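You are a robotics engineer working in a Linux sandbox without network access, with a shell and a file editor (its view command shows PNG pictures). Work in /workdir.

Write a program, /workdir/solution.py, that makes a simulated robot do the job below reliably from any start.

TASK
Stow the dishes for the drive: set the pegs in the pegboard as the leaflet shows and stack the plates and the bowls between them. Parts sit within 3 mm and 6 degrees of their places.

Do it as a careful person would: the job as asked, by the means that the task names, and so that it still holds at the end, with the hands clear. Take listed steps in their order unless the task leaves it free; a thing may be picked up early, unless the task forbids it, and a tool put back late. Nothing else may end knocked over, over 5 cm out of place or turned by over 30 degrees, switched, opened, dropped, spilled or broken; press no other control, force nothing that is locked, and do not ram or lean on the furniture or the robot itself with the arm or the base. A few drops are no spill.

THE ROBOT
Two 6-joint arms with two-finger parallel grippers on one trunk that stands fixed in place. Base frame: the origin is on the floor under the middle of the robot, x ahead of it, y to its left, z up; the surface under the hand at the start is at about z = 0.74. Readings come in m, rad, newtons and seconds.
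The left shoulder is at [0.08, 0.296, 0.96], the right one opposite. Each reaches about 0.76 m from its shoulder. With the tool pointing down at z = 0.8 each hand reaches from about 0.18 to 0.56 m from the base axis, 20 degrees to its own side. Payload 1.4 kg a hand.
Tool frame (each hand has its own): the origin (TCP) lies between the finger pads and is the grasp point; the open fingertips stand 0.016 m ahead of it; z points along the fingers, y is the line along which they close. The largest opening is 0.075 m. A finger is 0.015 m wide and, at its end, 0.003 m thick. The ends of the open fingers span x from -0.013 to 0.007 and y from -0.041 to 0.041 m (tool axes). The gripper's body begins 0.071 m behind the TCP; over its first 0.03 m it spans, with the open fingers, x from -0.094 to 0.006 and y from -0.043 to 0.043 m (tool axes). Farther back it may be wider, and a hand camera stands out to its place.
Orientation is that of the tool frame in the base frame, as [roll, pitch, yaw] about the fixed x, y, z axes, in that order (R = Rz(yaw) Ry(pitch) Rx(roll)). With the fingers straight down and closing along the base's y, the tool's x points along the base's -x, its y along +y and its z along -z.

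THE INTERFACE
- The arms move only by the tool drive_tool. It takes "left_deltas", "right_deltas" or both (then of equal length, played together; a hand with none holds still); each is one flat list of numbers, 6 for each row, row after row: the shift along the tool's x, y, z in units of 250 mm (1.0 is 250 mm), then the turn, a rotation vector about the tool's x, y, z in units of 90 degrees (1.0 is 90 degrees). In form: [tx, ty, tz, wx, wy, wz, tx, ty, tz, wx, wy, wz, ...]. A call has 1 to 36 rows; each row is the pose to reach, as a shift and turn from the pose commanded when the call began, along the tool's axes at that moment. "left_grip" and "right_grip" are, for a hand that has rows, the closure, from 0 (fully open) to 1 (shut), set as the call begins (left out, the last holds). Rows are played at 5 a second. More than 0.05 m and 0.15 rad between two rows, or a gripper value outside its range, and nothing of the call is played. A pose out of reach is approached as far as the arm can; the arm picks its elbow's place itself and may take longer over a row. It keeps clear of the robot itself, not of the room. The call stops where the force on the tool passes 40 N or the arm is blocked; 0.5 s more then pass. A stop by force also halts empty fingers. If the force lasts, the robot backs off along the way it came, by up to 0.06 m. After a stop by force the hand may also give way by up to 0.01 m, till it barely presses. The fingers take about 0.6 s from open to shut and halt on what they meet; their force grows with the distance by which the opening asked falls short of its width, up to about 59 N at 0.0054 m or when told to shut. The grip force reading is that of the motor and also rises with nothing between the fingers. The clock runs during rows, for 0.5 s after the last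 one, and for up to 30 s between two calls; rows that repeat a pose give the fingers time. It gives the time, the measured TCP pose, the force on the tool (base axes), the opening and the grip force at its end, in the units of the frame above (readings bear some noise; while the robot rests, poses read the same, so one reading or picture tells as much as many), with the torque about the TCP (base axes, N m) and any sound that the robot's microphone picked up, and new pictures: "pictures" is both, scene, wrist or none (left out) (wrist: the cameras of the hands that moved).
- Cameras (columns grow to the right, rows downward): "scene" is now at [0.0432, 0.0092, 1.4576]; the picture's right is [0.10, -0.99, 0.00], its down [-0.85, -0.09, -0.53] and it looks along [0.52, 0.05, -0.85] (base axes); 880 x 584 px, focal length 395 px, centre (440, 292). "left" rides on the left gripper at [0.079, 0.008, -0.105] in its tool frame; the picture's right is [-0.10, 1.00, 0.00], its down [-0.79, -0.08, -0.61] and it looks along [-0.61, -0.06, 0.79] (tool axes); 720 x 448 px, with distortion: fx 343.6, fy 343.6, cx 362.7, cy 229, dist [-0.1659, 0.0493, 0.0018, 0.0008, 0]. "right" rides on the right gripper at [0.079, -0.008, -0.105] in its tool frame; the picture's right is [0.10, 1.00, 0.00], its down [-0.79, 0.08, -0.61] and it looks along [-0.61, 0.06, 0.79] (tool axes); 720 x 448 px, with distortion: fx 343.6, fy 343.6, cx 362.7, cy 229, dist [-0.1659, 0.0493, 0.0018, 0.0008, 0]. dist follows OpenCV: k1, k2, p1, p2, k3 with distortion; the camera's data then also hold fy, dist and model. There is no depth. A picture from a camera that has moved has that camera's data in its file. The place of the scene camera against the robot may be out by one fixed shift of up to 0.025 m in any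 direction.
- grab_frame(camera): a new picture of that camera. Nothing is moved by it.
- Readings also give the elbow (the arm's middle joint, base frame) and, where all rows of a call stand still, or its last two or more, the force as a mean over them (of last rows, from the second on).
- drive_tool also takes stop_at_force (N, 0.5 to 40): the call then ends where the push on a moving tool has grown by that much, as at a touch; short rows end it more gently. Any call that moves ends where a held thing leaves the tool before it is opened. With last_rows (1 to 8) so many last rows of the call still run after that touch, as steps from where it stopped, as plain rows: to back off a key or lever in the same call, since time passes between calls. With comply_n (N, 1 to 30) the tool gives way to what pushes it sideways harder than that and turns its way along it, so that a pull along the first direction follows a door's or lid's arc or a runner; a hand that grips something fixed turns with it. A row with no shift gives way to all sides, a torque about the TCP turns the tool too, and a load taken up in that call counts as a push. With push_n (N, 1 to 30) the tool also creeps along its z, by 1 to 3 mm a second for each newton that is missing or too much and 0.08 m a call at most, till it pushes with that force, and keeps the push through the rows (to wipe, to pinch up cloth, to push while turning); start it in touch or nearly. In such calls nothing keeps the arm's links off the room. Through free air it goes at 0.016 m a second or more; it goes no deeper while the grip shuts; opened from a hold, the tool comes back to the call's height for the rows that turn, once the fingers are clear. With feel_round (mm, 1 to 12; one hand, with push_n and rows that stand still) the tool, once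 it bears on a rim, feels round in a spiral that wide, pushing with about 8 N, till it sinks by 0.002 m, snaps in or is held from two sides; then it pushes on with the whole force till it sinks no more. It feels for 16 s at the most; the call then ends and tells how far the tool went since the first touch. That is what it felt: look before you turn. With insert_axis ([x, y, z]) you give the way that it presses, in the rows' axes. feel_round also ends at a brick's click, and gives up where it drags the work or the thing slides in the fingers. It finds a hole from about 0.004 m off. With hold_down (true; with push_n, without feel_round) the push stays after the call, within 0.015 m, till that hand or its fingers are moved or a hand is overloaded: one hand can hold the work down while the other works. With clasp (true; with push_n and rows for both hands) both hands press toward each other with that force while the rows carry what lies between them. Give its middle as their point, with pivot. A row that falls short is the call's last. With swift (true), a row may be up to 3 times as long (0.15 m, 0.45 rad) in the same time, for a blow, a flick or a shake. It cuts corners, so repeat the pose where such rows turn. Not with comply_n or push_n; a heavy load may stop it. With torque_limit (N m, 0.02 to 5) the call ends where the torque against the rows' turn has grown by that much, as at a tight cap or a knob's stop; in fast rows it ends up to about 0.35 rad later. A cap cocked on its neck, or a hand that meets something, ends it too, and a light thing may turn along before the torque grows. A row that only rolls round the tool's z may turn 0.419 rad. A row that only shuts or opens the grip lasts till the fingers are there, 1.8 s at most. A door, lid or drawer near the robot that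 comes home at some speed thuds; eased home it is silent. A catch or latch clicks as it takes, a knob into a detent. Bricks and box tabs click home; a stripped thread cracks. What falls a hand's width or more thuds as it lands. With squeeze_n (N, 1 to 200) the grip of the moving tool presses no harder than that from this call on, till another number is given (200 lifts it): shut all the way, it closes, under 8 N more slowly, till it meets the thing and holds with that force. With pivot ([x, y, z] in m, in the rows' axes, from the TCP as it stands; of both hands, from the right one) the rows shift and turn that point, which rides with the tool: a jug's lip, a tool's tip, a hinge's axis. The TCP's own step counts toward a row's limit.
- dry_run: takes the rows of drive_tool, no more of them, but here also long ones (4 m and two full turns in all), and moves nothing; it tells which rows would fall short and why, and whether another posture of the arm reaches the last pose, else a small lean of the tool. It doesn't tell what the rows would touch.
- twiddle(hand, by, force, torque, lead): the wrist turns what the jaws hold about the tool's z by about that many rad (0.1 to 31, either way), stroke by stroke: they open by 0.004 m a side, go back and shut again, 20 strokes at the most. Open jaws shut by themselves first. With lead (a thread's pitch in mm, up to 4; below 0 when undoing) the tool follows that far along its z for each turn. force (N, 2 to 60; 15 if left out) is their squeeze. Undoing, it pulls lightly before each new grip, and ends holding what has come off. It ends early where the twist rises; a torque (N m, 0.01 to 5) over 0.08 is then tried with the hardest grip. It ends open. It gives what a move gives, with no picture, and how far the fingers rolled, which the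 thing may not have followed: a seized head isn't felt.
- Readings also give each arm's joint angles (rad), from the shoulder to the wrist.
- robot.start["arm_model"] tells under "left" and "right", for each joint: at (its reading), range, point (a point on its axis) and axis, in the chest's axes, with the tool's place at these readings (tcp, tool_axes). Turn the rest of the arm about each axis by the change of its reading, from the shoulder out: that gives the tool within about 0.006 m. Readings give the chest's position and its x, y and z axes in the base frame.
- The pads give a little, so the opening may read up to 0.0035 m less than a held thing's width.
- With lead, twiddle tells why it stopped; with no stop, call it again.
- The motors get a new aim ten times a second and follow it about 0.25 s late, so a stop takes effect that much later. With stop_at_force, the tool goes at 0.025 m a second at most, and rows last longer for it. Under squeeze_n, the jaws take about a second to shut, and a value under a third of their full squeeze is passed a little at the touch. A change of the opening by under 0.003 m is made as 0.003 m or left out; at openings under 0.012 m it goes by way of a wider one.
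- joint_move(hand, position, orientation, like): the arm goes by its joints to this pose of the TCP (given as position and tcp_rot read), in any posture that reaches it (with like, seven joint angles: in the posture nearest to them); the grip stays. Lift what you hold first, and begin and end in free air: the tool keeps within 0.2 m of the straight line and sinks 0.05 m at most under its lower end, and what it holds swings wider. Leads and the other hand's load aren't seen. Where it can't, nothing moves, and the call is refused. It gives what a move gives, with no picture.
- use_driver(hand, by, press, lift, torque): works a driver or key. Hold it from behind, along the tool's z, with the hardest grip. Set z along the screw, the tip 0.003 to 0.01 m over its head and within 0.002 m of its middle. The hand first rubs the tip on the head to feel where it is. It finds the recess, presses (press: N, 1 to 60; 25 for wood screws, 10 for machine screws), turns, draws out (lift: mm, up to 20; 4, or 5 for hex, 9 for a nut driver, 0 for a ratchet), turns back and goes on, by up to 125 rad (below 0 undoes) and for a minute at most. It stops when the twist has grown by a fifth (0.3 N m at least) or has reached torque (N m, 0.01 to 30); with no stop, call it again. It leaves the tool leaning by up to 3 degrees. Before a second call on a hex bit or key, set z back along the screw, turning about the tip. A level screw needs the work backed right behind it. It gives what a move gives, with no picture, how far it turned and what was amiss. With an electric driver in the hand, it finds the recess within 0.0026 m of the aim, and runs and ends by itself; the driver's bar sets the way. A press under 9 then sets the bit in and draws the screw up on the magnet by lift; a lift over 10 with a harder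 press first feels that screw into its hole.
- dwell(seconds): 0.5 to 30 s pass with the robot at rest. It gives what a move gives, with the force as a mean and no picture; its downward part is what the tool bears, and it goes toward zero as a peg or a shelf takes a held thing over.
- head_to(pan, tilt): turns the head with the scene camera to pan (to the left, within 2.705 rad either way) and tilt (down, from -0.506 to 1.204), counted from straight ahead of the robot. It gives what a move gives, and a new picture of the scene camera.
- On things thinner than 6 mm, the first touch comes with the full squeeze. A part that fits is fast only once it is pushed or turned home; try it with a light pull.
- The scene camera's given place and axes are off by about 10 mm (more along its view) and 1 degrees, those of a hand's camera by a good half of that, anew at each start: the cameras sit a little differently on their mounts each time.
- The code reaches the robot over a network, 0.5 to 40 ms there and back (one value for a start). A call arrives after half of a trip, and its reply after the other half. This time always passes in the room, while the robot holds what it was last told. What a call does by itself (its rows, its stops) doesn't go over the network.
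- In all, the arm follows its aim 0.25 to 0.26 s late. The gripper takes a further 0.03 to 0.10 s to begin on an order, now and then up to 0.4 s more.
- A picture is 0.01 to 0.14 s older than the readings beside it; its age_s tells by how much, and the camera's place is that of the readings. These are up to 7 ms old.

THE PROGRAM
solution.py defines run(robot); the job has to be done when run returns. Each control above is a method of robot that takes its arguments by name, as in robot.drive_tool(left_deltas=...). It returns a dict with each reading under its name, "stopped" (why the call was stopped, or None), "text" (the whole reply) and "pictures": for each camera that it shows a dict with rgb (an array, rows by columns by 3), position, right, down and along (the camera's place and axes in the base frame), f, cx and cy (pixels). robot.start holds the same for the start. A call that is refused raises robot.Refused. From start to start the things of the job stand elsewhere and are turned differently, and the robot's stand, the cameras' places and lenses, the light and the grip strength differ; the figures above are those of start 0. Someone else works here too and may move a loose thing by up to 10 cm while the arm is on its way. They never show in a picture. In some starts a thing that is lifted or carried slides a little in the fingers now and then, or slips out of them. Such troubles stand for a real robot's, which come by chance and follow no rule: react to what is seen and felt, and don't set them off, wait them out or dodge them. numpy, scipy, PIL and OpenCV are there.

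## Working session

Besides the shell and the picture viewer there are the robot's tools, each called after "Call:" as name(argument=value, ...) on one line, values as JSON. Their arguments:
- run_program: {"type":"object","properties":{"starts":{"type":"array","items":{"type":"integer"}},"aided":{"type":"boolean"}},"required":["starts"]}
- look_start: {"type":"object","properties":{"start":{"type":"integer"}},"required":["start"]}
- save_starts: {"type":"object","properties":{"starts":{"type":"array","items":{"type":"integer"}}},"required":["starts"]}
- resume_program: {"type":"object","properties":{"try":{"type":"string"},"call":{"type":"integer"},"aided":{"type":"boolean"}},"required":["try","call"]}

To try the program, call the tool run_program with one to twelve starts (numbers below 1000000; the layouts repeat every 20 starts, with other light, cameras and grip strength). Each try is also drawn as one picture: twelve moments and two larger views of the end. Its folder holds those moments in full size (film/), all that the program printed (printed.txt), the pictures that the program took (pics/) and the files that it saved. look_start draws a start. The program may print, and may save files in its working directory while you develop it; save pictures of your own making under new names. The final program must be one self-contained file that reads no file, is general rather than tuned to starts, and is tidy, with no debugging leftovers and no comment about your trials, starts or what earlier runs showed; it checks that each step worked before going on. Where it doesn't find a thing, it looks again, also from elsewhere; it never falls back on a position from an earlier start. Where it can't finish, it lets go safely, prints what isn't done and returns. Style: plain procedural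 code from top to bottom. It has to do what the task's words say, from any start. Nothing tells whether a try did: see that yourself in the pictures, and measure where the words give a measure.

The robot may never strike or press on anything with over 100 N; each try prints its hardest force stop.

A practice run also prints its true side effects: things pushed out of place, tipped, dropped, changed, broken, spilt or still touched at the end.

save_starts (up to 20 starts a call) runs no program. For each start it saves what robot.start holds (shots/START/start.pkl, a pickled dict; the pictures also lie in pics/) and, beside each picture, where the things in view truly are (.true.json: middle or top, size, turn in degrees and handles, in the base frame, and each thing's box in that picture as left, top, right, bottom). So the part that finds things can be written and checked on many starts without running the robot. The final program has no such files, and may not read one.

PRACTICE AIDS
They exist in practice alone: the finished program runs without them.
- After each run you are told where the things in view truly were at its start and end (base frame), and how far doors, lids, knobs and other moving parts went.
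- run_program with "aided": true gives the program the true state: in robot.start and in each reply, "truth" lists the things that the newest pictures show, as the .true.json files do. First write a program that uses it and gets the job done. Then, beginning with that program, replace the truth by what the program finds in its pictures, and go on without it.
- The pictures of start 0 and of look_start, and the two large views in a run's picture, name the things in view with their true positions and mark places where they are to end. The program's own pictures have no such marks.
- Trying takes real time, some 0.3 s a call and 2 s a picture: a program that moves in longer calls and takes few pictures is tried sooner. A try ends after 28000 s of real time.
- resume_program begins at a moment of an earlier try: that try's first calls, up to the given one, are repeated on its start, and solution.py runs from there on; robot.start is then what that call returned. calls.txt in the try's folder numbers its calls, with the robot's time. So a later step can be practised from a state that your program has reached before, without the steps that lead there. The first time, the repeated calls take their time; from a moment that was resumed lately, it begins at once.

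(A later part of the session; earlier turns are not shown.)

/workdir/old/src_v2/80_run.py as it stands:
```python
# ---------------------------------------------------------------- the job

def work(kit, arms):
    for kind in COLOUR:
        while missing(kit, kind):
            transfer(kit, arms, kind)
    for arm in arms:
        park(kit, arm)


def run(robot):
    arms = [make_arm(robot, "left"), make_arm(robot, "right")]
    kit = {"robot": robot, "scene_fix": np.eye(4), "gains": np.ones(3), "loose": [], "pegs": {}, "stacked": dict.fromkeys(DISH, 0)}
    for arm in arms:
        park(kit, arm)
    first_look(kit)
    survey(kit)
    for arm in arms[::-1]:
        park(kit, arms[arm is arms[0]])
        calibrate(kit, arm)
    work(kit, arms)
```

```bash
cd /workdir && cat src/20_cameras.py src/25_board.py src/30_shapes.py
```

```text
# ---------------------------------------------------------------- cameras

def camera_pose(picture):
    return frame(picture["position"], tidy_rotation(np.c_[picture["right"], picture["down"], picture["along"]]))


def make_view(picture, pose, gains, grip=None):
    lens = np.array([[picture["f"], 0, picture["cx"]], [0, picture.get("fy", picture["f"]), picture["cy"]], [0, 0, 1]])
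    rgb = cv2.GaussianBlur((picture["rgb"] * gains).astype(np.float32), (0, 0), 0.6)
    bend = np.array(picture.get("dist", np.zeros(5)), float)
    return {"rgb": rgb, "classes": classify(rgb), "lens": lens, "bend": bend, "pose": pose, "grip": grip}


def hand_view(arm):
    picture = arm["robot"].grab_frame(camera=arm["name"])["pictures"][arm["name"]]
    tool = tool_pose(arm)
    return make_view(picture, tool @ nudge(arm["errors"][6:12]) @ arm["mount"], arm["gains"], tool if arm["held"] else None)


def project(view, points):
    """Pixels of points; those behind the camera land far outside the picture."""
    local = apply(invert(view["pose"]), points)
    flat = local[..., :2] / np.maximum(local[..., 2:], 1e-3)
    x, y = np.moveaxis(np.clip(flat, -5, 5), -1, 0)
    k1, k2, p1, p2, k3 = view["bend"]
    r2 = x * x + y * y
    gain = 1 + r2 * (k1 + r2 * (k2 + r2 * k3))
    u = x * gain + 2 * p1 * x * y + p2 * (r2 + 2 * x * x)
    v = y * gain + 2 * p2 * x * y + p1 * (r2 + 2 * y * y)
    return np.stack([u, v], -1) * np.diag(view["lens"])[:2] + view["lens"][:2, 2]


def rays(view, pixels):
    pixels = np.asarray(pixels, float).reshape(-1, 1, 2)
    flat = cv2.undistortPointsIter(pixels, view["lens"], view["bend"], None, None, (cv2.TERM_CRITERIA_COUNT, 20, 0))
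    return np.c_[flat[:, 0], np.ones(len(flat))] @ view["pose"][:3, :3].T


def on_plane(view, pixels, plane):
    """Where the pixels' rays meet the x-y plane of a frame, in that frame."""
    eye, directions = apply(invert(plane), view["pose"][:3, 3]), rays(view, pixels) @ plane[:3, :3]
    return eye + directions * eye[2] / np.maximum(-directions[:, 2:], 1e-3)


def in_picture(view, pixels, margin=3):
    height, width = view["rgb"].shape[:2]
    return np.all((pixels >= margin) & (pixels <= [width - 1 - margin, height - 1 - margin]), axis=-1)


def sample(image, pixels):
    """Interpolated values of an image at an array of pixels."""
    grid = np.asarray(pixels, np.float32).reshape(-1, pixels.shape[-2], 2)
    values = cv2.remap(image, grid[..., 0], grid[..., 1], cv2.INTER_LINEAR, borderMode=cv2.BORDER_REPLICATE)
    return values.reshape(pixels.shape[:-1] + image.shape[2:])


def classify(rgb):
    """The colour class of white-balanced pixels."""
    red, green, blue = np.moveaxis(rgb + 1, -1, 0)
    warm, yellow = np.log(red / green), np.log(green / blue)
    lush = yellow - 1.6 * warm
    tests = [(warm < -0.25) & (green > 22), (warm > 0.55) & (red > 85), (warm > 0.22) & (lush < -0.1) & (red < 125),
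             (warm > 0.13) & (yellow > 0.28) & (red > 70), (lush > 0.11) & (green > 40), red < 88, warm < 0.2]
    return np.select(tests, [TEAL, ORANGE, BROWN, WOOD, TABLE, DARK, WHITE], OTHER).astype(np.uint8)


def classes_at(view, points):
    """The colour classes in which points show; OTHER outside the picture."""
    pixels = project(view, points)
    inside = in_picture(view, pixels)
    columns, rows = np.moveaxis(np.round(pixels * inside[..., None]).astype(int), -1, 0)
    return np.where(inside, view["classes"][rows, columns], OTHER)


# ---------------------------------------------------------------- the board

def hole_places(nodes):
    nodes = np.asarray(nodes, float)
    return np.concatenate([(nodes - [(ROWS - 1) / 2, (COLUMNS - 1) / 2]) * PITCH, 0 * nodes[..., :1]], -1)


def nearest_nodes(points):
    exact = points[:, :2] / PITCH + [(ROWS - 1) / 2, (COLUMNS - 1) / 2]
    return np.round(exact), np.linalg.norm(exact - np.round(exact), axis=1) * PITCH


def wooden(rgb):
    """Which colours could be the board's, in light or in shade."""
    red, green, blue = np.moveaxis(rgb, -1, 0)
    return (red > np.maximum(1.35 * blue, 38)) & (np.abs(green / (red + 1) - 0.775) < 0.175)


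def find_holes(view, board):
    """Pixels of the dark spots in wood that would be as large as a hole if they lay at the board's height."""
    rgb = view["rgb"]
    span = 41 if view["pose"][2, 3] < 1.25 else 11
    ratio = rgb[..., 0] / np.maximum(cv2.morphologyEx(rgb[..., 0], cv2.MORPH_CLOSE, np.ones((span, span))), 1)
    _, labels, boxes, _ = cv2.connectedComponentsWithStats((ratio < (0.55 if span > 11 else 0.8)).astype(np.uint8))
    wood, spots = wooden(rgb), []
    for label, (x, y, width, height, area) in enumerate(boxes):
        corners = np.array([[x, y], [x + width - 1, y + height - 1]])
        if area < 3 or max(width, height) > span or not in_picture(view, corners, 3).all():
            continue
        window = np.s_[y - 3:y + height + 3, x - 3:x + width + 3]
        spot = (labels[window] == label).astype(np.uint8)
        near = cv2.dilate(spot, np.ones((3, 3))) > 0
        ring = (cv2.dilate(spot, np.ones((7, 7))) > 0) & ~near
        if wood[window][ring].mean() < 0.93:
            continue
        red = rgb[window][..., 0]
        darkness = np.clip((0.85 - red / np.median(red[ring])) / 0.4, 0, 1) * near
        moments = cv2.moments(darkness.astype(np.float32))
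        if moments["m00"] > 1.5:
            spots.append([x - 3 + moments["m10"] / moments["m00"], y - 3 + moments["m01"] / moments["m00"], moments["m00"]])
    if not spots:
        return np.zeros((0, 2))
    spots = np.array(spots)
    middle, across, along = (on_plane(view, spots[:, :2] + step, board) for step in ([0, 0], [1, 0], [0, 1]))
    size = np.sqrt(spots[:, 2] * np.abs(np.cross(across - middle, along - middle)[:, 2]) / np.pi) / HOLE_RADIUS
    return spots[(size > (0.7 if span > 11 else 0.4)) & (size < 1.35), :2]


def fit_holes(view, pixels, nodes, prior, spread):
    """The board's pose near a prior that best explains the holes, and each hole's error in pixels."""
    def misses(x):
        return project(view, apply(prior @ nudge(x * spread), hole_places(nodes))) - pixels
    x = least_squares(lambda x: np.r_[misses(x).ravel() / 0.3, x], np.zeros(6), loss="soft_l1", max_nfev=30).x
    return prior @ nudge(x * spread), np.linalg.norm(misses(x), axis=1)


def grow_lattice(view, pixels, seed, board, spread):
    """Match holes to an endless grid, outward from one of them."""
    points = on_plane(view, pixels, board)
    board = board @ frame(points[seed] - hole_places(nearest_nodes(points)[0][seed]))
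    pose, distance = board, np.linalg.norm(points - points[seed], axis=1)
    for reach, slack in ((1.6, 0.012), (3.0, 0.01), (9.0, 0.008), (9.0, 0.003)):
        nodes, off = nearest_nodes(on_plane(view, pixels, pose))
        used = (distance < reach * PITCH) & (off < slack)
        if used.sum() < 3:
            return pose, nodes[:0], np.inf
        pose, errors = fit_holes(view, pixels[used], nodes[used], board, spread)
    return pose, nodes[used], np.median(errors)


def find_board(view, board, doubt=0.003, tilt_doubt=0.008):
    """The board's pose as this view shows it and the number of holes that vouch for it, or None."""
    pixels = find_holes(view, board)
    if len(pixels) < 4:
        return None, 0
    points = on_plane(view, pixels, board)
    steps = (points[:, None] - points[None]) @ [1, 1j, 0]
    neighbours = np.abs(np.abs(steps) / PITCH - 1) < 0.2
    if neighbours.sum() >= 12:
        twist = np.angle(np.sum(steps[neighbours] ** 4)) / 4
        board = board @ nudge([0, 0, 0, 0, 0, twist * (abs(twist) > 0.05)])
    spread = np.array([doubt, doubt, 0.4 * tilt_doubt, tilt_doubt, tilt_doubt, 3 * doubt])
    seeds = np.argsort(-neighbours.sum(1), kind="stable")[:6:2]
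    pose, nodes, error = max((grow_lattice(view, pixels, seed, board, spread) for seed in seeds), key=lambda fit: len(fit[1]))
    if len(nodes) < 4 or error > 0.6:
        return None, 0
    inside = hole_places(np.mgrid[:ROWS, :COLUMNS].reshape(2, -1).T)
    beside = hole_places([(row, column) for row in range(ROWS) for column in (-1.2, COLUMNS + 0.2)]
                         + [(row, column) for row in (-1.4, ROWS + 0.2) for column in range(COLUMNS)])
    choices = []
    for shift in np.mgrid[-9:10, -9:10].reshape(2, -1).T:
        count = np.all((nodes >= shift) & (nodes < shift + [ROWS, COLUMNS]), axis=1).sum()
        if count < 0.5 * len(nodes):
            continue
        option = pose @ frame(np.r_[shift * PITCH, 0])
        astray = np.sum(classes_at(view, apply(option, inside)) == TABLE) + np.sum(classes_at(view, apply(option, beside)) == WOOD)
        choices.append((count - astray - 30 * np.linalg.norm(option[:2, 3] - board[:2, 3]), count, option))
    if not choices:
        return None, 0
    _, count, pose = max(choices, key=lambda choice: choice[0])
    return pose, count


def level(pose, height):
    return frame([pose[0, 3], pose[1, 3], height], turn(heading(pose) * UP))


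def white_balance(view, board):
    """The gains that give the board's wood its usual colour."""
    pixels = project(view, apply(board, hole_places(np.mgrid[:ROWS - 1, :COLUMNS - 1].reshape(2, -1).T + 0.5)))
    colours = sample(view["rgb"], pixels)[in_picture(view, pixels)]
    return WOOD_RGB / np.median(colours[colours[:, 0] > 0.7 * np.percentile(colours[:, 0], 80)], axis=0)


def node_pose(board, node):
    return board @ frame(hole_places(node))


# ---------------------------------------------------------------- pegs and dishes in pictures

def peg_body(kind):
    length = PEG_LENGTH[kind]
    return np.r_[circle(PEG_RADIUS), circle(PEG_RADIUS, length - 0.007), circle(0.0086, length - 0.0031), circle(0.005, length)]


def across(view, pose, points, reach):
    """Pixels of closed lines on a body, their outward normals, and the picture's colours along them."""
    pixels = project(view, apply(pose, points))
    normals = unit((np.roll(pixels, -1, -2) - np.roll(pixels, 1, -2)) @ [[0, -1], [1, 0]])
    normals *= np.sign(np.sum(normals * (pixels - pixels.mean(-2, keepdims=True)), axis=(-2, -1), keepdims=True))
    pixels, normals, steps = pixels.reshape(-1, 2), normals.reshape(-1, 2), np.arange(-2 * reach, 2 * reach + 1) / 2
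    return pixels, normals, steps, sample(view["rgb"], pixels[:, None] + steps[:, None] * normals[:, None])


def best_steps(score, steps):
    """Where each row of scores peaks, finer than a step, and how high."""
    rows, best = np.arange(len(score)), np.clip(score.argmax(1), 1, len(steps) - 2)
    before, peak, after = (score[rows, best + k] for k in (-1, 0, 1))
    return steps[best] + np.clip(0.25 * (after - before) / np.maximum(2 * peak - before - after, 1e-6), -0.5, 0.5), peak


def trace_peg(view, pose, kind, reach):
    """Points on a peg's outline, the normals there, the edges that the picture shows for them and their weights."""
    body = peg_body(kind)
    local = apply(invert(view["pose"]) @ pose, body)
    flat = (local[:, :2] / local[:, 2:]).astype(np.float32)
    hull = cv2.convexHull(flat, returnPoints=False)[:, 0]
    hull = np.r_[hull, hull[0]]
    run = np.r_[0, np.cumsum(np.linalg.norm(np.diff(flat[hull], axis=0), axis=1))]
    points = np.transpose([np.interp(np.arange(120) * run[-1] / 120, run, axis) for axis in body[hull].T])
    pixels, normals, steps, colours = across(view, pose, points, reach + 4)
    classes = classify(cv2.blur(colours, (3, 3)))
    hidden, dim = np.zeros(len(points), bool), np.full((len(points), 1), kind == "short")
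    if view["grip"] is not None:
        # The pads cover a held peg's sides, and its head mirrors the dark fingers.
        _, aside, ahead = apply(invert(view["grip"]) @ pose, points).T
        hidden = (ahead < FINGERTIP[2] + 0.006) & (np.abs(aside) > 0.007)
        dim |= points[:, 2:] > PEG_LENGTH[kind] - 0.008
    own = ((classes == COLOUR[kind]) | dim & np.isin(classes, (DARK, BROWN))).astype(float)
    rise = colours[:, 9:-7] - colours[:, 7:-9]
    change = np.where(dim, 0.6 * rise.sum(2), np.linalg.norm(rise, axis=2))
    inside, outside = (own[:, :-16] + own[:, 3:-13]) / 2, (own[:, 13:-3] + own[:, 16:]) / 2
    steps = steps[8:-8]
    gate = cv2.blur(inside * (1 - np.where(dim, 0.4, 0.8) * outside), (7, 1)) * np.exp(-0.5 * (steps / reach) ** 2)
    rows, best = np.arange(len(gate)), (change * gate).argmax(1)
    near = np.abs(steps - steps[best, None]) <= 1.5
    light = colours ** 2
    offsets = best_steps(np.linalg.norm(light[:, 9:-7] - light[:, 7:-9], axis=2) * near, steps)[0]
    weights = np.clip(change[rows, best] / 20, 0, 1) * (gate[rows, best] > 0.3) * in_picture(view, pixels) * ~hidden
    return points, normals, pixels + offsets[:, None] * normals, weights


def trace_rim(view, pose, kind, reach):
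    """As trace_peg, for the white line round a dish."""
    points = circle(DISH[kind]["radius"], count=120)
    pixels, normals, steps, colours = across(view, pose, points, reach + 6)
    blue, own = colours.min(2), cv2.dilate((classify(colours) == COLOUR[kind]).astype(np.uint8), np.ones((1, 5)))
    ridge = cv2.blur(blue, (3, 1))[:, 12:-12] - np.maximum(blue[:, 4:-20], blue[:, 20:-4])
    steps = steps[12:-12]
    gate = np.maximum(own[:, 3:-21], 0.7 * own[:, 21:-3]) * np.exp(-0.5 * (steps / reach) ** 2)
    rows, best = np.arange(len(gate)), (ridge * gate).argmax(1)
    crest = np.clip(blue[:, 12:-12] - (blue[rows, best + 12] - 0.6 * ridge[rows, best])[:, None], 1e-6, None)
    crest *= np.abs(steps - steps[best, None]) <= 3
    offsets = crest @ steps / crest.sum(1)
    weights = np.clip((ridge * (gate > 0))[rows, best] / 30, 0, 1) * in_picture(view, pixels)
    return points, normals, pixels + offsets[:, None] * normals, weights


def trace_board(view, pose, _, reach):
    """As trace_peg, for the board's holes and for its stripe, which is taken in pieces."""
    holes = hole_places(np.mgrid[:ROWS, :COLUMNS].reshape(2, -1).T)[:, None] + circle(HOLE_RADIUS, count=12)
    piece = np.array([(x, way * y, 0) for x, way in zip(STRIPE_EDGES, (1, -1)) for y in np.linspace(-0.02, 0.02, 6)])
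    lines = np.r_[holes, [piece + [0, y, 0] for y in np.linspace(-0.12, 0.12, 7)]]
    pixels, normals, steps, colours = across(view, pose, lines, reach + 3)
    green, steps = colours[..., 1] + 3, steps[6:-6]
    contrast = np.log(green[:, 10:-2] / green[:, 2:-10]) * wooden(colours[:, 12:])
    rows, best = np.arange(len(green)), (contrast * np.exp(-0.5 * (steps / reach) ** 2)).argmax(1)
    near = np.abs(steps - steps[best, None]) <= 2
    offsets = best_steps((green[:, 7:-5] - green[:, 5:-7]) * near, steps)[0]
    weights = (np.clip(contrast[rows, best] / 0.4 - 0.5, 0, 1) * in_picture(view, pixels)).reshape(-1, 12)
    weights[len(holes):, [0, 5, 6, 11]] = 0
    weights *= weights.sum(1, keepdims=True) > 5
    return lines.reshape(-1, 3), normals, pixels + offsets[:, None] * normals, weights.ravel()


def fit_body(view, kind, start, prior, spread, reaches=(8, 4, 2, 2)):
    """Refine a body's pose from its edges. Returns the pose and the share of its outline that agrees."""
    trace = trace_peg if kind in PEG_LENGTH else trace_rim if kind in DISH else trace_board
    pose = start
    for reach in reaches:
        points, normals, edges, weights = trace(view, pose, kind, reach)

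        def misses(pose):
            return np.sum((project(view, apply(pose, points)) - edges) * normals, axis=1)

        for softness in (1.0, 0.5, 0.25):
            miss, off = misses(pose), pose_error(invert(prior) @ pose, np.eye(4))
            slopes = np.transpose([misses(prior @ nudge(off + 1e-5 * step)) - miss for step in np.eye(6)]) / 1e-5 * spread
            trust = weights / (1 + (miss / (softness * reach)) ** 2) ** 2
            step = np.linalg.solve(slopes.T @ (trust[:, None] * slopes) + np.eye(6), -slopes.T @ (trust * miss) - off / spread)
            pose = prior @ nudge(off + step * spread)
    return pose, np.mean((np.abs(misses(pose)) < 1) & (weights > 0.25))


def track_board(view, board):
    """The board's pose where it is known to within some millimetres, from however little of it shows."""
    spread = np.array([0.003, 0.003, 0.001, 0.004, 0.004, 0.005])
    starts = [board] + [board @ frame(shift) for shift in circle(0.005, count=6)]
    return max((fit_body(view, "board", start, board, spread, (6, 3, 2)) for start in starts), key=lambda fit: fit[1])[0]


def peg_scores(view, kind, feet, axes):
    """How well pegs with these shoulders and axes would fill patches of their colour, and no more."""
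    feet, axes = np.broadcast_arrays(feet[:, None], axes[..., None, :])
    sight = unit(feet + 0.02 * axes - view["pose"][:3, 3])
    side = unit(np.cross(axes, sight))
    along = np.cross(sight, side)

    def share(marks):
        run, wide, beyond = np.array(marks).T[..., None]
        points = feet + (0.003 + run * (PEG_LENGTH[kind] - 0.011)) * axes + PEG_RADIUS * (wide * side + beyond * along)
        return np.mean(classes_at(view, points) == COLOUR[kind], axis=1)

    runs = np.linspace(0, 1, 4)
    inside = [(run, wide, 0) for run in runs for wide in (-0.6, 0, 0.6)] + 3 * [(0, 0, -0.45), (1, 0, 0.55)]
    outside = [(run, wide, 0) for run in runs for wide in (-1.45, 1.45)] + 3 * [(0, 0, -1.4), (1, 0, 1.45)]
    return share(inside) - share(outside)


def dish_scores(view, kind, centres):
    """How well level dishes with their rims round these centres would fill patches of their colour, and no more."""
    def share(*radii):
        ring = np.concatenate([circle(radius * DISH[kind]["radius"], count=16) for radius in radii])
        return np.mean(classes_at(view, centres[:, None] + ring) == COLOUR[kind], axis=1)
    return share(0.4, 0.7, 0.88) - share(1.12, 1.3)


def find_upright(view, kind, middle, reach):
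    """Poses of the upright things of a kind within reach of a point at their own height, the likeliest first."""
    step = 0.002 if kind in PEG_LENGTH else 0.004
    places = middle + np.mgrid[-reach[0]:reach[0]:step, -reach[1]:reach[1]:step, :1].reshape(3, -1).T
    if kind in PEG_LENGTH:
        places = places[classes_at(view, places + PEG_LENGTH[kind] / 2 * UP) == COLOUR[kind]]
        scores, width = peg_scores(view, kind, places, UP), 2 * PEG_RADIUS
    else:
        places = places[np.any(classes_at(view, places[:, None] + circle(0.025, count=4)) == COLOUR[kind], axis=1)]
        scores, width = dish_scores(view, kind, places), 1.5 * DISH[kind]["radius"]
    found, reaches = [], (8, 4, 2, 2) if view["pose"][2, 3] < 1.25 else (3, 2, 1)
    while len(scores) and scores.max() > 0.4 and len(found) < 12:
        distance = np.linalg.norm(places - places[scores.argmax()], axis=1)
        guess = frame(places[(distance < width / 3) & (scores > scores.max() - 0.05)].mean(0))
        pose, agreement = fit_body(view, kind, guess, guess, np.array([0.01, 0.01, 0.002, 0.01, 0.01, 1e-4]), reaches)
        found.append((scores.max() + agreement, agreement, pose))
        scores[distance < width] = 0
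    return [pose for _, agreement, pose in sorted(found, key=lambda find: -find[0]) if agreement > 0.35]
```

```bash
cd /workdir && cat src/40_plan.py src/50_travel.py src/55_survey.py src/60_calibration.py
```

```text
# ---------------------------------------------------------------- planning

def hand_points(opening):
    """The hand as balls (x, y, z, radius) in the tool frame."""
    balls = [(0.087, 0, -0.117, 0.024), (0.05, 0, -0.117, 0.018), (0.01, 0, -0.117, 0.02)]
    balls += [(-0.044, 0, z, 0.04) for z in (-0.11, -0.14, -0.17, -0.2)]
    balls += [(x, y, z, 0.006) for x in np.linspace(-0.09, 0.003, 6) for y in np.linspace(-0.048, 0.048, 6) for z in (-0.072, -0.1)]
    for z in (0.016, 0.008, 0.0, -0.01, -0.02, -0.03, -0.04, -0.055):
        edge = np.interp(-z, [-0.016, 0.04, 0.055], [-0.008, -0.06, -0.094])
        thickness = np.interp(-z, [-0.016, 0.005, 0.015, 0.055], [0.003, 0.006, 0.01, 0.025])
        balls += [(x, side * (opening / 2 + out), z, 0) for side in (-1, 1) for out in (0, thickness)
                  for x in np.linspace(edge, 0.005, int(2 + (0.005 - edge) / 0.014))]
    return np.array(balls)


def thing_points(kind):
    """A peg or a dish as balls in its own frame."""
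    if kind in PEG_LENGTH:
        return np.array([(0, 0, z, PEG_RADIUS) for z in np.linspace(0, PEG_LENGTH[kind] - PEG_RADIUS, 5)])
    dish = DISH[kind]
    foot = dish["radius"] - (dish["height"] - 0.008) * np.tan(WALL_SLOPE)
    points = np.r_[circle(dish["radius"], 0, 24), circle(foot, -dish["height"], 24), circle(foot / 2, -dish["height"], 8)]
    return np.c_[points, np.zeros(len(points))]


def stack_spot(kind, layer):
    return hole_places(STACK_NODE[kind]) + (DISH[kind]["height"] + layer * DISH[kind]["nesting"]) * UP


def stack_pose(kit, kind, layer):
    return kit["board"] @ frame(stack_spot(kind, layer))


def standing(kit):
    """All that stands about, as things with a kind and a pose."""
    things = kit["loose"] + [{"kind": kind, "pose": node_pose(kit["board"], node)} for node, kind in kit["pegs"].items()]
    return things + [{"kind": kind, "pose": stack_pose(kit, kind, count - 1)} for kind, count in kit["stacked"].items() if count]


def obstacles(things):
    """Things as upright cylinders (x, y, radius, top)."""
    cylinders = [(0, 0, 0, 0)]
    for thing in things:
        kind, pose = thing["kind"], thing["pose"]
        if kind in PEG_LENGTH:
            ends = apply(pose, [[0, 0, 0.005], [0, 0, PEG_LENGTH[kind] - 0.014]])
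            cylinders += [(x, y, PEG_RADIUS, z + PEG_RADIUS) for x, y, z in ends]
        else:
            cylinders.append((*pose[:2, 3], DISH[kind]["radius"], pose[2, 3] + DISH[kind]["radius"] * np.sin(lean(pose))))
    return np.array(cylinders)


def clearance(pose, balls, cylinders):
    points = apply(pose, balls[:, :3])[:, None]
    beside = np.hypot(points[..., 0] - cylinders[:, 0], points[..., 1] - cylinders[:, 1]) - cylinders[:, 2]
    above = points[..., 2] - cylinders[:, 3]
    gaps = np.hypot(np.maximum(beside, 0), np.maximum(above, 0)) + np.minimum(np.maximum(beside, above), 0)
    return (gaps.min(1) - balls[:, 3]).min()


def strain(arm, pose):
    """How awkward a pose of the tool is for the arm; infinite where it cannot take it."""
    wrist = apply(pose, [-0.044, 0, -0.166]) - arm_base(arm)
    axes = turn(-np.arctan2(wrist[1], wrist[0]) * UP) @ pose[:3, :3]
    dip, sway = np.arctan2(-axes[2, 2], axes[0, 2]), np.arcsin(axes[1, 2])
    roll = np.arctan2(axes[1, 0], axes[1, 1])
    out, rise = np.hypot(*wrist[:2]) - 0.02 - 0.074 * np.cos(dip), wrist[2] + 0.074 * np.sin(dip)
    stretch = np.hypot(out, rise)
    camera = np.hypot(*(apply(pose, [0.087, 0, -0.117]) - arm_base(arm))[:2])
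    if stretch > 0.512 or abs(sway) > 1.2 or abs(roll) > 1.9 or camera < 0.15 or out < 0.08:
        return np.inf
    bend = dip + np.arctan2(rise, out) - np.arccos(stretch / 0.516) + 0.24
    if abs(bend) > 1.43:
        return np.inf
    near_limits = np.maximum([(stretch - 0.445) / 0.018, (0.19 - camera) / 0.02, (bend - 1.25) / 0.12, (abs(roll) - 1.6) / 0.2], 0)
    return near_limits @ near_limits + (sway / 0.5) ** 2 + (roll / 1.1) ** 2


def grips(kind):
    """Ways to hold a thing: its pose in the tool frame, the room needed by the hand and its camera's view, and a cost."""
    found, in_sight = [], np.zeros((0, 3))
    if kind in PEG_LENGTH:
        opening, depth = (0.031, 0.017) if kind == "short" else (0.032, 0.023)
        in_sight = np.array([[-0.04, 0, 0.02], [0.04, 0, 0.02]])
        for tilt in np.radians(np.arange(5, 60, 5)):
            hand = hand_pose([0, 0, PEG_LENGTH[kind] - depth], 0, tilt) @ frame([0.001, 0, -0.011])
            found.append({"hold": invert(hand), "cost": ((tilt - 0.35) / 0.3) ** 2})
    else:
        opening = 0.034
        for side in (-1, 1):
            for tilt in np.radians([0, 10, 20, 30, 40]):
                wall = hand_pose([0, -side * DISH[kind]["radius"], 0], 0, 0, side * WALL_SLOPE)
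                hand = wall @ frame([0.005, 0, 0.011], turn([0, -tilt, 0])) @ frame(-FINGERTIP * [1, 0, 1])
                found.append({"hold": invert(hand), "cost": ((tilt - 0.15) / 0.3) ** 2})
    for grip in found:
        view = np.c_[apply(grip["hold"], in_sight), np.full(len(in_sight), 0.012)]
        grip.update(kind=kind, opening=opening, balls=np.r_[hand_points(opening), view])
    return found


def best_hold(arm, kit, grip, place, cylinders):
    """The cheapest way for a grip to hold a thing at a place: the cost, and the thing's frame turned to suit it."""
    best = np.inf, None
    for yaw in np.arange(0, 2 * np.pi, np.pi / 20):
        pose = place @ spin(yaw) @ invert(grip["hold"])
        cost = strain(arm, pose)
        if cost >= best[0]:
            continue
        points = apply(pose, grip["balls"][:, :3])
        gap = min(clearance(pose, grip["balls"], cylinders), (points[:, 2] - grip["balls"][:, 3]).min() - BOARD_Z + 0.008)
        outside = max(points[:, 0].max() - kit["bounds"][0], points[:, 1].max() - kit["bounds"][1], kit["bounds"][2] - points[:, 1].min(), 0)
        cost += (max(0.007 - gap, 0) / 0.004) ** 2 + (outside / 0.02) ** 2
        if gap > -0.004 and cost < best[0]:
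            best = cost, place @ spin(yaw)
    return best


def ways_to_put(kit, arm, grip, places):
    """The best hold at each of the places, with those before it already filled."""
    things = [thing for thing in standing(kit) if all(apart(thing["pose"], place) > 0.01 for place in places)]
    things += [{"kind": grip["kind"], "pose": place} for place in places]
    return [best_hold(arm, kit, grip, place, obstacles(things[:p - len(places)])) for p, place in enumerate(places)]


def plan(kit, arms, kind, places):
    """Share the loose things of a kind among the places, and return the first transfer."""
    things, ways = [thing for thing in kit["loose"] if thing["kind"] == kind], {}
    others = [obstacles(other for other in standing(kit) if other is not thing) for thing in things]
    for arm in arms:
        for grip in grips(kind):
            takes = [best_hold(arm, kit, grip, thing["pose"], cylinders) for thing, cylinders in zip(things, others)]
            for p, (put_cost, put) in enumerate(ways_to_put(kit, arm, grip, places)):
                for t, (take_cost, take) in enumerate(takes):
                    cost = min(grip["cost"] + take_cost + put_cost + 0.5 * arm["parked"], 100)
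                    if (t, p) not in ways or cost < ways[t, p]["cost"]:
                        ways[t, p] = {"cost": cost, "arm": arm, "grip": grip, "thing": things[t], "take": take, "put": put, "index": p}
    orders = permutations(range(max(len(things), len(places))))
    shares = [[ways[t, p] for p, t in enumerate(order) if (t, p) in ways] for order in orders]
    share = [way for way in min(shares, key=lambda share: sum(way["cost"] for way in share)) if way["cost"] < 100]
    if not share:
        raise Trouble(f"no {NAME[kind]} was found within reach")
    return share[0]


def plan_put(kit, arm, places):
    """Where and how to put the thing that the arm already holds."""
    options = [ways_to_put(kit, arm, arm["held"], [place])[0] for place in places]
    index = int(np.argmin([cost for cost, _ in options]))
    if options[index][1] is None:
        raise Trouble(f"the {NAME[arm['held']['kind']]} cannot be brought to its place")
    return {"arm": arm, "put": options[index][1], "index": index}


# ---------------------------------------------------------------- travel

def travel(kit, arm, goal, opening=None):
    """Rise, cross at the lowest height that clears everything, and come down to the goal."""
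    start, balls, cylinders = tool_pose(arm), hand_points(max(arm["opening"], opening or 0)), obstacles(standing(kit))
    height = min(start[2, 3], goal[2, 3] + 0.05)
    if arm["held"]:
        load = thing_points(arm["held"]["kind"])
        balls = np.r_[balls, np.c_[apply(arm["held"]["hold"], load[:, :3]), load[:, 3]]]
    while True:
        ends = [shifted(pose, max(height - pose[2, 3], 0) * UP) for pose in (start, goal)]
        poses = [swing(arm, *ends, share) for share in np.linspace(0, 1, 20)]
        if height > 0.98 or all(clearance(pose, balls, cylinders) > 0.02 for pose in poses):
            break
        height += 0.008
    move(arm, (ends[0], 0.012), (ends[1], 0.03), opening=opening)
    move(arm, (goal, 0.012), rest=3)


def park(kit, arm):
    """Draw the arm back to its own side, out of the other's way and out of the scene camera's view."""
    if not arm["parked"]:
        pose = tool_pose(arm)
        goal = hand_pose(arm_base(arm) * [1, 1, 0] + [0.12, 0.094 * arm["side"], 1.0], 0.65 * arm["side"], 0)
        move(arm, (shifted(pose, np.clip(0.92 - pose[2, 3], 0, 0.08) * UP), 0.02), (goal, 0.04))
        arm["parked"] = True


# ---------------------------------------------------------------- the survey

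def scene_view(kit):
    picture = kit["robot"].grab_frame(camera="scene")["pictures"]["scene"]
    return make_view(picture, camera_pose(picture) @ kit["scene_fix"], kit["gains"])


def first_look(kit):
    """Find the board, and correct the scene camera's colours and its pose so that the board lies level on the table."""
    pan, tilt = kit["robot"].start["head pan, tilt"]
    for aside, down in ((0, 0), (0.3, -0.1), (-0.3, -0.1), (0, -0.3)):
        if aside or down:
            kit["robot"].head_to(pan=pan + aside, tilt=tilt + down)
        view = scene_view(kit)
        seen, count = find_board(view, frame([0.55, 0.05, BOARD_Z]), 0.05, 0.02)
        if count >= 29:
            kit["board"] = level(seen, BOARD_Z)
            kit["scene_fix"] = invert(view["pose"]) @ kit["board"] @ invert(seen) @ view["pose"]
            kit["gains"] = white_balance(view, seen)
            return
    raise Trouble("the pegboard was not found")


def missing(kit, kind):
    if kind in PEG_LENGTH:
        return sum(node not in kit["pegs"] for node in PEG_NODES[kind])
    return DISH[kind]["count"] - kit["stacked"][kind]


def survey(kit):
    """Find the things that are not yet in their places."""
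    view = scene_view(kit)
    seen, count = find_board(view, kit["board"], 0.01, 0.003)
    if count >= 8 and apart(seen, kit["board"]) > 0.006:
        kit["board"] = level(seen, BOARD_Z)
    kit["loose"] = []
    for kind in COLOUR:
        if kind in PEG_LENGTH:
            height, placed = HOLDER_Z, [node_pose(kit["board"], node) for node in kit["pegs"]]
        else:
            height, placed = TABLE_Z + DISH[kind]["height"], [stack_pose(kit, kind, 0)] * kit["stacked"][kind]
        found = find_upright(view, kind, np.r_[kit["board"][:2, 3] - [0.08, 0], height], (0.28, 0.52))
        found = [pose for pose in found if all(apart(pose, other) > 0.025 for other in placed)]
        kit["loose"] += [{"kind": kind, "pose": pose} for pose in found[:missing(kit, kind)]]
    sides = [kit["board"][1, 3] + way for way in (0.25, -0.25)] + [thing["pose"][1, 3] for thing in kit["loose"]]
    kit["bounds"] = kit["board"][0, 3] + 0.18, max(sides) + 0.1, min(sides) - 0.06


# ---------------------------------------------------------------- calibration

def fingertip_places(opening):
    return np.array([FINGERTIP * [1, side, 1] + [0, side * opening / 2, 0] for side in (-1, 1)])


def find_fingertips(arm, views):
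    """Pixels of the two open fingertips: the ends of what is dark in all the views."""
    brightest = np.max([view["rgb"][..., 0] for view in views], axis=0)
    tips = []
    for guess in project({**views[0], "pose": arm["mount"]}, fingertip_places(FULL_OPENING)):
        left, top = np.round(guess).astype(int) - 36
        window = cv2.resize(brightest[top:top + 72, left:left + 72], None, fx=4, fy=4, interpolation=cv2.INTER_LINEAR)
        dark, light = np.percentile(window, [3, 50])
        _, labels, boxes, _ = cv2.connectedComponentsWithStats((window < 0.6 * dark + 0.4 * light).astype(np.uint8))
        rows, columns = np.nonzero(labels == 1 + np.argmax(boxes[1:, 4]))
        end = rows < rows.min() + 12
        tips.append([left + (columns[end].mean() - 1.5) / 4, top + (rows.min() - 2) / 4])
    return np.array(tips)


def refit_arm(arm, view):
    """Fit the arm's errors to its sightings of the board and of its own fingertips. Returns the worst miss."""
    spread = np.r_[[0.03, 0.015, 0.015, 0.035, 0.03, 0.035], [0.005] * 3, [0.008] * 3, [0.01, 0.015, 0.03], [0.02, 0.02, 0.003]]

    def misses(errors):
        mount = nudge(errors[6:12]) @ arm["mount"]
        return np.array([pose_error(true_forward(arm, q, errors)[0] @ mount @ seen, board) * [1, 1, 1, 0.25, 0.25, 0.25]
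                         for q, seen, board in arm["sightings"]])

    def residuals(x):
        tips = np.zeros(0)
        if arm["tips"] is not None:
            mount = nudge((x * spread)[6:12]) @ arm["mount"]
            tips = project({**view, "pose": mount}, fingertip_places(FULL_OPENING)) - arm["tips"]
        return np.r_[misses(x * spread).ravel() / 0.001, tips.ravel() / 0.7, x]

    arm["errors"] = least_squares(residuals, arm["errors"] / spread, max_nfev=12).x * spread
    return np.linalg.norm(misses(arm["errors"]), axis=1).max()


def looking_pose(arm, target, height, yaw, tilt, roll=0.0):
    """A pose within reach from which the hand's camera sees the target above the fingers."""
    for more in np.arange(0, 0.8, 0.05):
        pose = hand_pose([0, 0, height], azimuth(arm, target) + yaw * arm["side"], tilt + more, roll * arm["side"])
        camera = pose @ arm["mount"]
        ray = camera[:3, :3] @ [0, -0.3, 1]
        pose = shifted(pose, target[:3, 3] - camera[:3, 3] - ray * (target[2, 3] - camera[2, 3]) / ray[2])
        if strain(arm, pose) < 3:
            break
    return pose


def calibrate(kit, arm):
    """Look at the board in several postures and fit the arm's errors to what the hand's camera sees."""
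    board, views = kit["board"], []
    arm["sightings"] = []
    for posture in ((0.95, 0, 0.15, 0), (0.91, 0.8, 0.1, -0.2), (0.89, 0.1, 0.5, 0), (0.9, -0.8, 0.1, 0.2), (0.89, -0.2, -0.05, -0.25)):
        move(arm, (looking_pose(arm, board @ frame([0, 0.04 * arm["side"], 0]), *posture), 0.035), rest=6, opening=FULL_OPENING)
        view = hand_view(arm)
        seen, count = find_board(view, board, 0.03, 0.05)
        views.append(view)
        if count >= 10:
            if not arm["sightings"]:
                arm["gains"] = arm["gains"] * white_balance(view, seen)
            arm["sightings"].append((arm["q"], invert(view["pose"]) @ seen, board))
            refit_arm(arm, view)
    arm["tips"] = find_fingertips(arm, views)
    if len(arm["sightings"]) < 3 or refit_arm(arm, view) > 0.008:
        raise Trouble(f"the {arm['name']} arm could not be calibrated")
    arm["calibrated"] = True
```

```bash
cd /workdir && cat src/70_steps.py src/80_run.py; python3 ev.py 019
```

```text
# ---------------------------------------------------------------- taking and placing

def pinched(hold):
    """A peg's pose in the hand, made to lie midway between the pads and along them."""
    return shifted(upright(hold, unit(hold[:3, 2] * [1, 0, 1])), [0, -hold[1, 3], 0])


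def gripping(arm, kind):
    """Whether the shut fingers stand as far apart as the thing is thick."""
    return abs(arm["opening"] - 0.0185) < 0.003 if kind in PEG_LENGTH else 0.0005 < arm["opening"] < 0.006


def held_pose(arm, view):
    """Measure anew how the held thing sits in the hand, and return its pose. It may have slid between the pads."""
    held, tool = arm["held"], tool_pose(arm)
    if not gripping(arm, held["kind"]):
        raise Trouble(f"the {NAME[held['kind']]} slipped from the fingers")
    if held["kind"] in PEG_LENGTH:
        spread, reaches = np.array([0.003, 0.0005, 0.003, 0.008, 0.03, 1e-4]), (6, 3, 2, 2)
    else:
        spread, reaches = np.array([0.004, 0.004, 0.004, 0.05, 0.05, 1e-4]), (14, 7, 4, 2, 2)

    def fit(hold):
        return *fit_body(view, held["kind"], tool @ hold, tool @ hold, spread, reaches), hold

    pose, agreement, hold = fit(held["taken"])
    if agreement < 0.42:
        slides = [nudge([x, 0, z, 0, pivot, 0]) for x in (-0.005, 0, 0.005) for z in (-0.005, 0, 0.005, 0.01) for pivot in np.linspace(-0.36, 0.36, 7)]
        slid = max((fit(slide @ hold) for slide in slides), key=lambda result: result[1] - 0.25 * lean(invert(pose) @ result[0]))
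        if slid[1] > agreement + 0.06 + 0.25 * lean(invert(pose) @ slid[0]):
            pose, agreement, held["taken"] = slid
    if agreement < 0.25:
        raise Trouble(f"the {NAME[held['kind']]} is not seen in the hand")
    held["hold"] = invert(tool) @ pose
    return pose


def board_from(kit, arm, view):
    """The board's pose as this arm reckons places in its present posture."""
    seen, count = find_board(view, arm["board"])
    if count >= 8 and apart(seen, kit["board"]) > 0.015:
        raise Trouble("the board is not where it was")
    arm["board"] = seen if count >= 8 else track_board(view, arm["board"])
    return arm["board"]


def take(kit, arm, way):
    """Find the thing with the hand's camera, grip it and lift it a little."""
    grip, kind, place = way["grip"], way["grip"]["kind"], way["take"]
    reach, rise = (0.016, 0.045) if kind in PEG_LENGTH else (0.04, 0.035)
    for _ in range(3):
        travel(kit, arm, shifted(place @ invert(grip["hold"]), rise * UP), grip["opening"])
        found = find_upright(hand_view(arm), kind, place[:3, 3], (reach, reach))
        if not found:
            raise Trouble(f"the {NAME[kind]} is not where it was")
        shift = found[0][:3, 3] - place[:3, 3]
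        place = shifted(place, shift)
        if np.linalg.norm(shift) < 0.012:
            break
    goal = place @ invert(grip["hold"])
    move(arm, (shifted(goal, (rise - 0.01) * UP), 0.006), (goal, 0.007))
    settle(arm, np.zeros(3), goal[:3, 3], 0.0012)
    set_fingers(arm, 0.0)
    if not gripping(arm, kind):
        raise Trouble(f"the {NAME[kind]} was missed")
    hold = invert(tool_pose(arm)) @ place
    hold = pinched(hold) if kind in PEG_LENGTH else hold
    arm["held"] = {**grip, "hold": hold, "taken": hold, "origin": place}
    kit["loose"] = [thing for thing in kit["loose"] if thing is not way["thing"]]
    move(arm, (shifted(tool_pose(arm), 0.02 * UP), 0.005), rest=0)


def over(arm, place, height, plumb=False):
    """The tool's pose from which a turn of the shoulder alone brings the held thing down to its place.

    With plumb the thing is straight above its place, and the wrist has to help.
    """
    hold = arm["held"]["hold"]
    q = inverse(arm, place @ invert(hold), arm["q"])[0]
    jacobian = point_jacobian(arm, hold[:3, 3], q)[1]
    if plumb:
        q[CREEPING] += np.linalg.solve(jacobian[:, CREEPING], height * UP)
    else:
        q[1] += height / jacobian[2, 1]
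    return true_forward(arm, q)[0]


def sight(kit, arm, seat):
    """Take a picture, and return the poses of the held thing and of a seat that is given in the board's frame."""
    view = hand_view(arm)
    return held_pose(arm, view), board_from(kit, arm, view) @ seat


def line_up(kit, arm, seat, point, within, heights, clear=0.0):
    """Aim by sight, till a turn of the shoulder would lower a point of the held thing to where it is in a seat.

    The point ends within the range of heights above that target, and wide corrections are made clear above it.
    Returns the point in the tool frame and its target.
    """
    for _ in range(8):
        thing, goal = sight(kit, arm, seat)
        tip, target = apply(arm["held"]["hold"], point), apply(goal, point)
        place, jacobian = point_jacobian(arm, tip)
        gap, arc = place - target, jacobian[:, 1] / jacobian[2, 1]
        miss = np.linalg.norm(gap - arc * gap[2])
        if lean(invert(goal) @ thing) > 0.06 or miss > 0.007:
            if clear and gap[2] < clear / 2:
                lower(arm, tip, target[2] + clear)
            move(arm, (over(arm, frame(goal[:3, 3], upright(thing, goal[:3, 2])[:3, :3]), clear), 0.004), rest=3)
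        elif not heights[0] < gap[2] < heights[1]:
            settle(arm, tip, target + arc * np.mean(heights), 0.001)
        elif miss < within:
            break
        settle(arm, tip, target, 0.0005, hold_height=True)
    if miss > within + 0.003:
        raise Trouble(f"the {NAME[arm['held']['kind']]} could not be lined up")
    return tip, target


def let_go(arm):
    """Open the fingers and draw them off: upward from a peg, and along the wall from a dish."""
    held = arm["held"]
    set_fingers(arm, held["opening"])
    arm["held"], pose = None, tool_pose(arm)
    pose = shifted(pose, 0.02 * (UP if held["kind"] in PEG_LENGTH else -pose[:3, 2]))
    move(arm, (pose, 0.005), (shifted(pose, 0.015 * UP), 0.01), rest=3)


def check_place(kit, arm, kind, spot):
    """Make sure that the thing just released sits upright at its spot of the board. Its distance is seen less well."""
    view = hand_view(arm)
    seat = board_from(kit, arm, view) @ frame(spot)
    pose, agreement = fit_body(view, kind, seat, seat, np.array([0.004, 0.004, 0.004, 0.07, 0.07, 1e-4]))
    off, ray = pose[:3, 3] - seat[:3, 3], unit(seat[:3, 3] - view["pose"][:3, 3])
    if agreement < 0.3 or np.linalg.norm(off - 0.5 * (off @ ray) * ray) > 0.0035 or lean(invert(seat) @ pose) > 0.09:
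        raise Trouble(f"the {NAME[kind]} does not sit in its place")


def set_peg(kit, arm, place, node):
    """Peck with the pin until it goes into its hole, and push the peg home."""
    kind, hole, end = arm["held"]["kind"], hole_places(node), -PIN_LENGTH * UP
    travel(kit, arm, over(arm, shifted(place, -end), 0.016))
    for attempt in range(20):
        aside = 0.0004 * np.sqrt(max(attempt - 2, 0)) * turn(2.4 * attempt * UP)[0]
        pin, mouth = line_up(kit, arm, frame(hole + aside - end), end, 0.0008, (0.002, 0.014), 0.016)
        if lower(arm, pin, mouth[2] - 0.008, tries=3, touching=True) < mouth[2] - 0.0035:
            settle(arm, pin, mouth + end - 0.003 * UP, 0.001, tries=1, touching=True)
        thing, seat = sight(kit, arm, frame(hole))
        if 0.002 < thing[2, 3] - seat[2, 3] < 0.008:
            press(arm, pin, -4 * UP)
            thing, seat = sight(kit, arm, frame(hole))
        if thing[2, 3] - seat[2, 3] < 0.003 and apart(thing, seat) < 0.004:
            break
        lower(arm, pin, seat[2, 3] + 0.008)
    else:
        raise Trouble(f"the {NAME[kind]} did not go into its hole")
    let_go(arm)
    check_place(kit, arm, kind, hole)
    kit["pegs"][node] = kind


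def stack_dish(kit, arm, place):
    """Centre the dish between its pegs, lower it in stages and let it go.

    A dish that goes into another is let go just where the outer finger can still open over the lower rim.
    """
    kind = arm["held"]["kind"]
    spot, foot = stack_spot(kind, kit["stacked"][kind]), -DISH[kind]["height"] * UP
    last = 0.005 if kit["stacked"][kind] else 0.0
    first = max(PEG_LENGTH[DISH[kind]["pegs"]] + 0.02 - spot[2], 0.03)
    travel(kit, arm, over(arm, place, first, plumb=True))
    held_pose(arm, hand_view(arm))
    move(arm, (over(arm, place, first, plumb=True), 0.004), rest=3)
    for height, within, slack in ((first, 0.003, 0.006), ((first + last) / 2, 0.002, 0.004)):
        seat = invert(kit["board"]) @ over(arm, place, height, plumb=True) @ arm["held"]["hold"]
        line_up(kit, arm, frame(spot + height * UP, seat[:3, :3]), np.zeros(3), within, (-slack, slack))
    tip, target = line_up(kit, arm, frame(spot + last * UP), foot, 0.0008, (-0.001, 0.004))
    if not last:
        lower(arm, tip, target[2] - 0.002, tries=2, touching=True)
    let_go(arm)
    check_place(kit, arm, kind, spot)
    kit["stacked"][kind] += 1


def transfer(kit, arms, kind):
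    """Bring one thing of a kind to its place."""
    nodes = [node for node in PEG_NODES.get(kind, []) if node not in kit["pegs"]]
    places = [node_pose(kit["board"], node) for node in nodes] or [stack_pose(kit, kind, kit["stacked"][kind])]
    holders = [arm for arm in arms if arm["held"]]
    way = plan_put(kit, holders[0], places) if holders else plan(kit, arms, kind, places)
    arm = way["arm"]
    park(kit, arms[arm is arms[0]])
    if not holders:
        take(kit, arm, way)
    arm["board"] = kit["board"]
    if nodes:
        set_peg(kit, arm, way["put"], nodes[way["index"]])
    else:
        stack_dish(kit, arm, way["put"])


# ---------------------------------------------------------------- the job

def recover(kit, arms):
    """Draw back, keeping hold of what is still in the fingers, and see where things are."""
    for arm in arms:
        if arm["held"] and not gripping(arm, arm["held"]["kind"]):
            arm["held"] = None
        if not arm["held"] and arm["opening"] < 0.025:
            set_fingers(arm, 0.034)
        park(kit, arm)
    survey(kit)


def work(kit, arms):
    troubles = 0
    for kind in COLOUR:
        while missing(kit, kind):
            try:
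                transfer(kit, arms, kind)
            except Trouble as trouble:
                print("Trouble:", trouble)
                troubles += 1
                if troubles > 3:
                    raise
                recover(kit, arms)
    for arm in arms:
        park(kit, arm)
    survey(kit)


def run(robot):
    arms = [make_arm(robot, "left"), make_arm(robot, "right")]
    kit = {"robot": robot, "scene_fix": np.eye(4), "gains": np.ones(3), "loose": [], "pegs": {}, "stacked": dict.fromkeys(DISH, 0)}
    for arm in arms:
        park(kit, arm)
    first_look(kit)
    survey(kit)
    for arm in arms[::-1]:
        park(kit, arms[arm is arms[0]])
        calibrate(kit, arm)
    work(kit, arms)
019_start4 pegs 8 max 3.3 z [769, 784, 786] | 1.3@15 0.6@24 (0.5,0.7) | 1.7@24 0.4@34 1.3@44 (-0.4,0.1)
019_start5 pegs 8 max 0.8 z [769, 770, 784] | 231.9@1 3.7@15 (11.6,114.6) | 297.6@10 316.1@10 169.4@10 (-48.7,-246.8)
019_start6 pegs 8 max 0.7 z [769, 784] | 0.5@15 1.1@24 (0.4,0.5) | 1.0@24 0.6@34 0.5@44 (0.2,-0.2)
019_start7 pegs 8 max 0.6 z [769, 784] | 0.5@15 2.7@24 (-1.3,0.9) | 1.1@24 1.2@34 0.4@44 (-0.7,0.0)
019_start8 pegs 8 max 0.7 z [769, 784] | 0.8@15 0.8@24 (-0.8,0.2) | 1.5@24 0.2@34 1.0@44 (0.6,0.5)
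019_start9 pegs 8 max 130.1 z [769, 771, 786] | 232.9@1 272.4@1 (71.4,221.4) | 156.6@10 313.5@10 208.2@10 (42.4,-211.6)
019_start11 pegs 8 max 3.8 z [769, 784, 786] | 0.6@15 0.8@24 (0.1,0.5) | 1.1@24 2.1@34 3.1@44 (-0.3,1.7)
019_start12 pegs 8 max 420.3 z [769, 784, 786, 976] | 283.4@1 230.9@1 (-45.7,230.3) | 249.4@10 370.7@10 181.7@10 (-150.9,-203.5)
019_start14 pegs 8 max 0.8 z [769, 784] | 1.6@15 0.8@24 (-1.0,-0.2) | 0.6@24 0.9@34 0.6@44 (0.6,-0.0)
019_start15 pegs 8 max 0.8 z [769, 784] | 1.5@15 0.6@24 (0.1,0.8) | 0.5@24 0.5@34 0.9@44 (0.1,-0.0)
019_start17 pegs 8 max 0.5 z [769, 784] | 1.5@15 1.5@24 (-0.6,1.4) | 1.3@24 0.4@34 1.2@44 (-0.8,-0.2)
019_start18 pegs 8 max 40.4 z [771, 786] | 270.8@1 329.4@1 (115.0,262.9) | 143.1@10 292.6@10 231.6@10 (36.0,-197.6)
```

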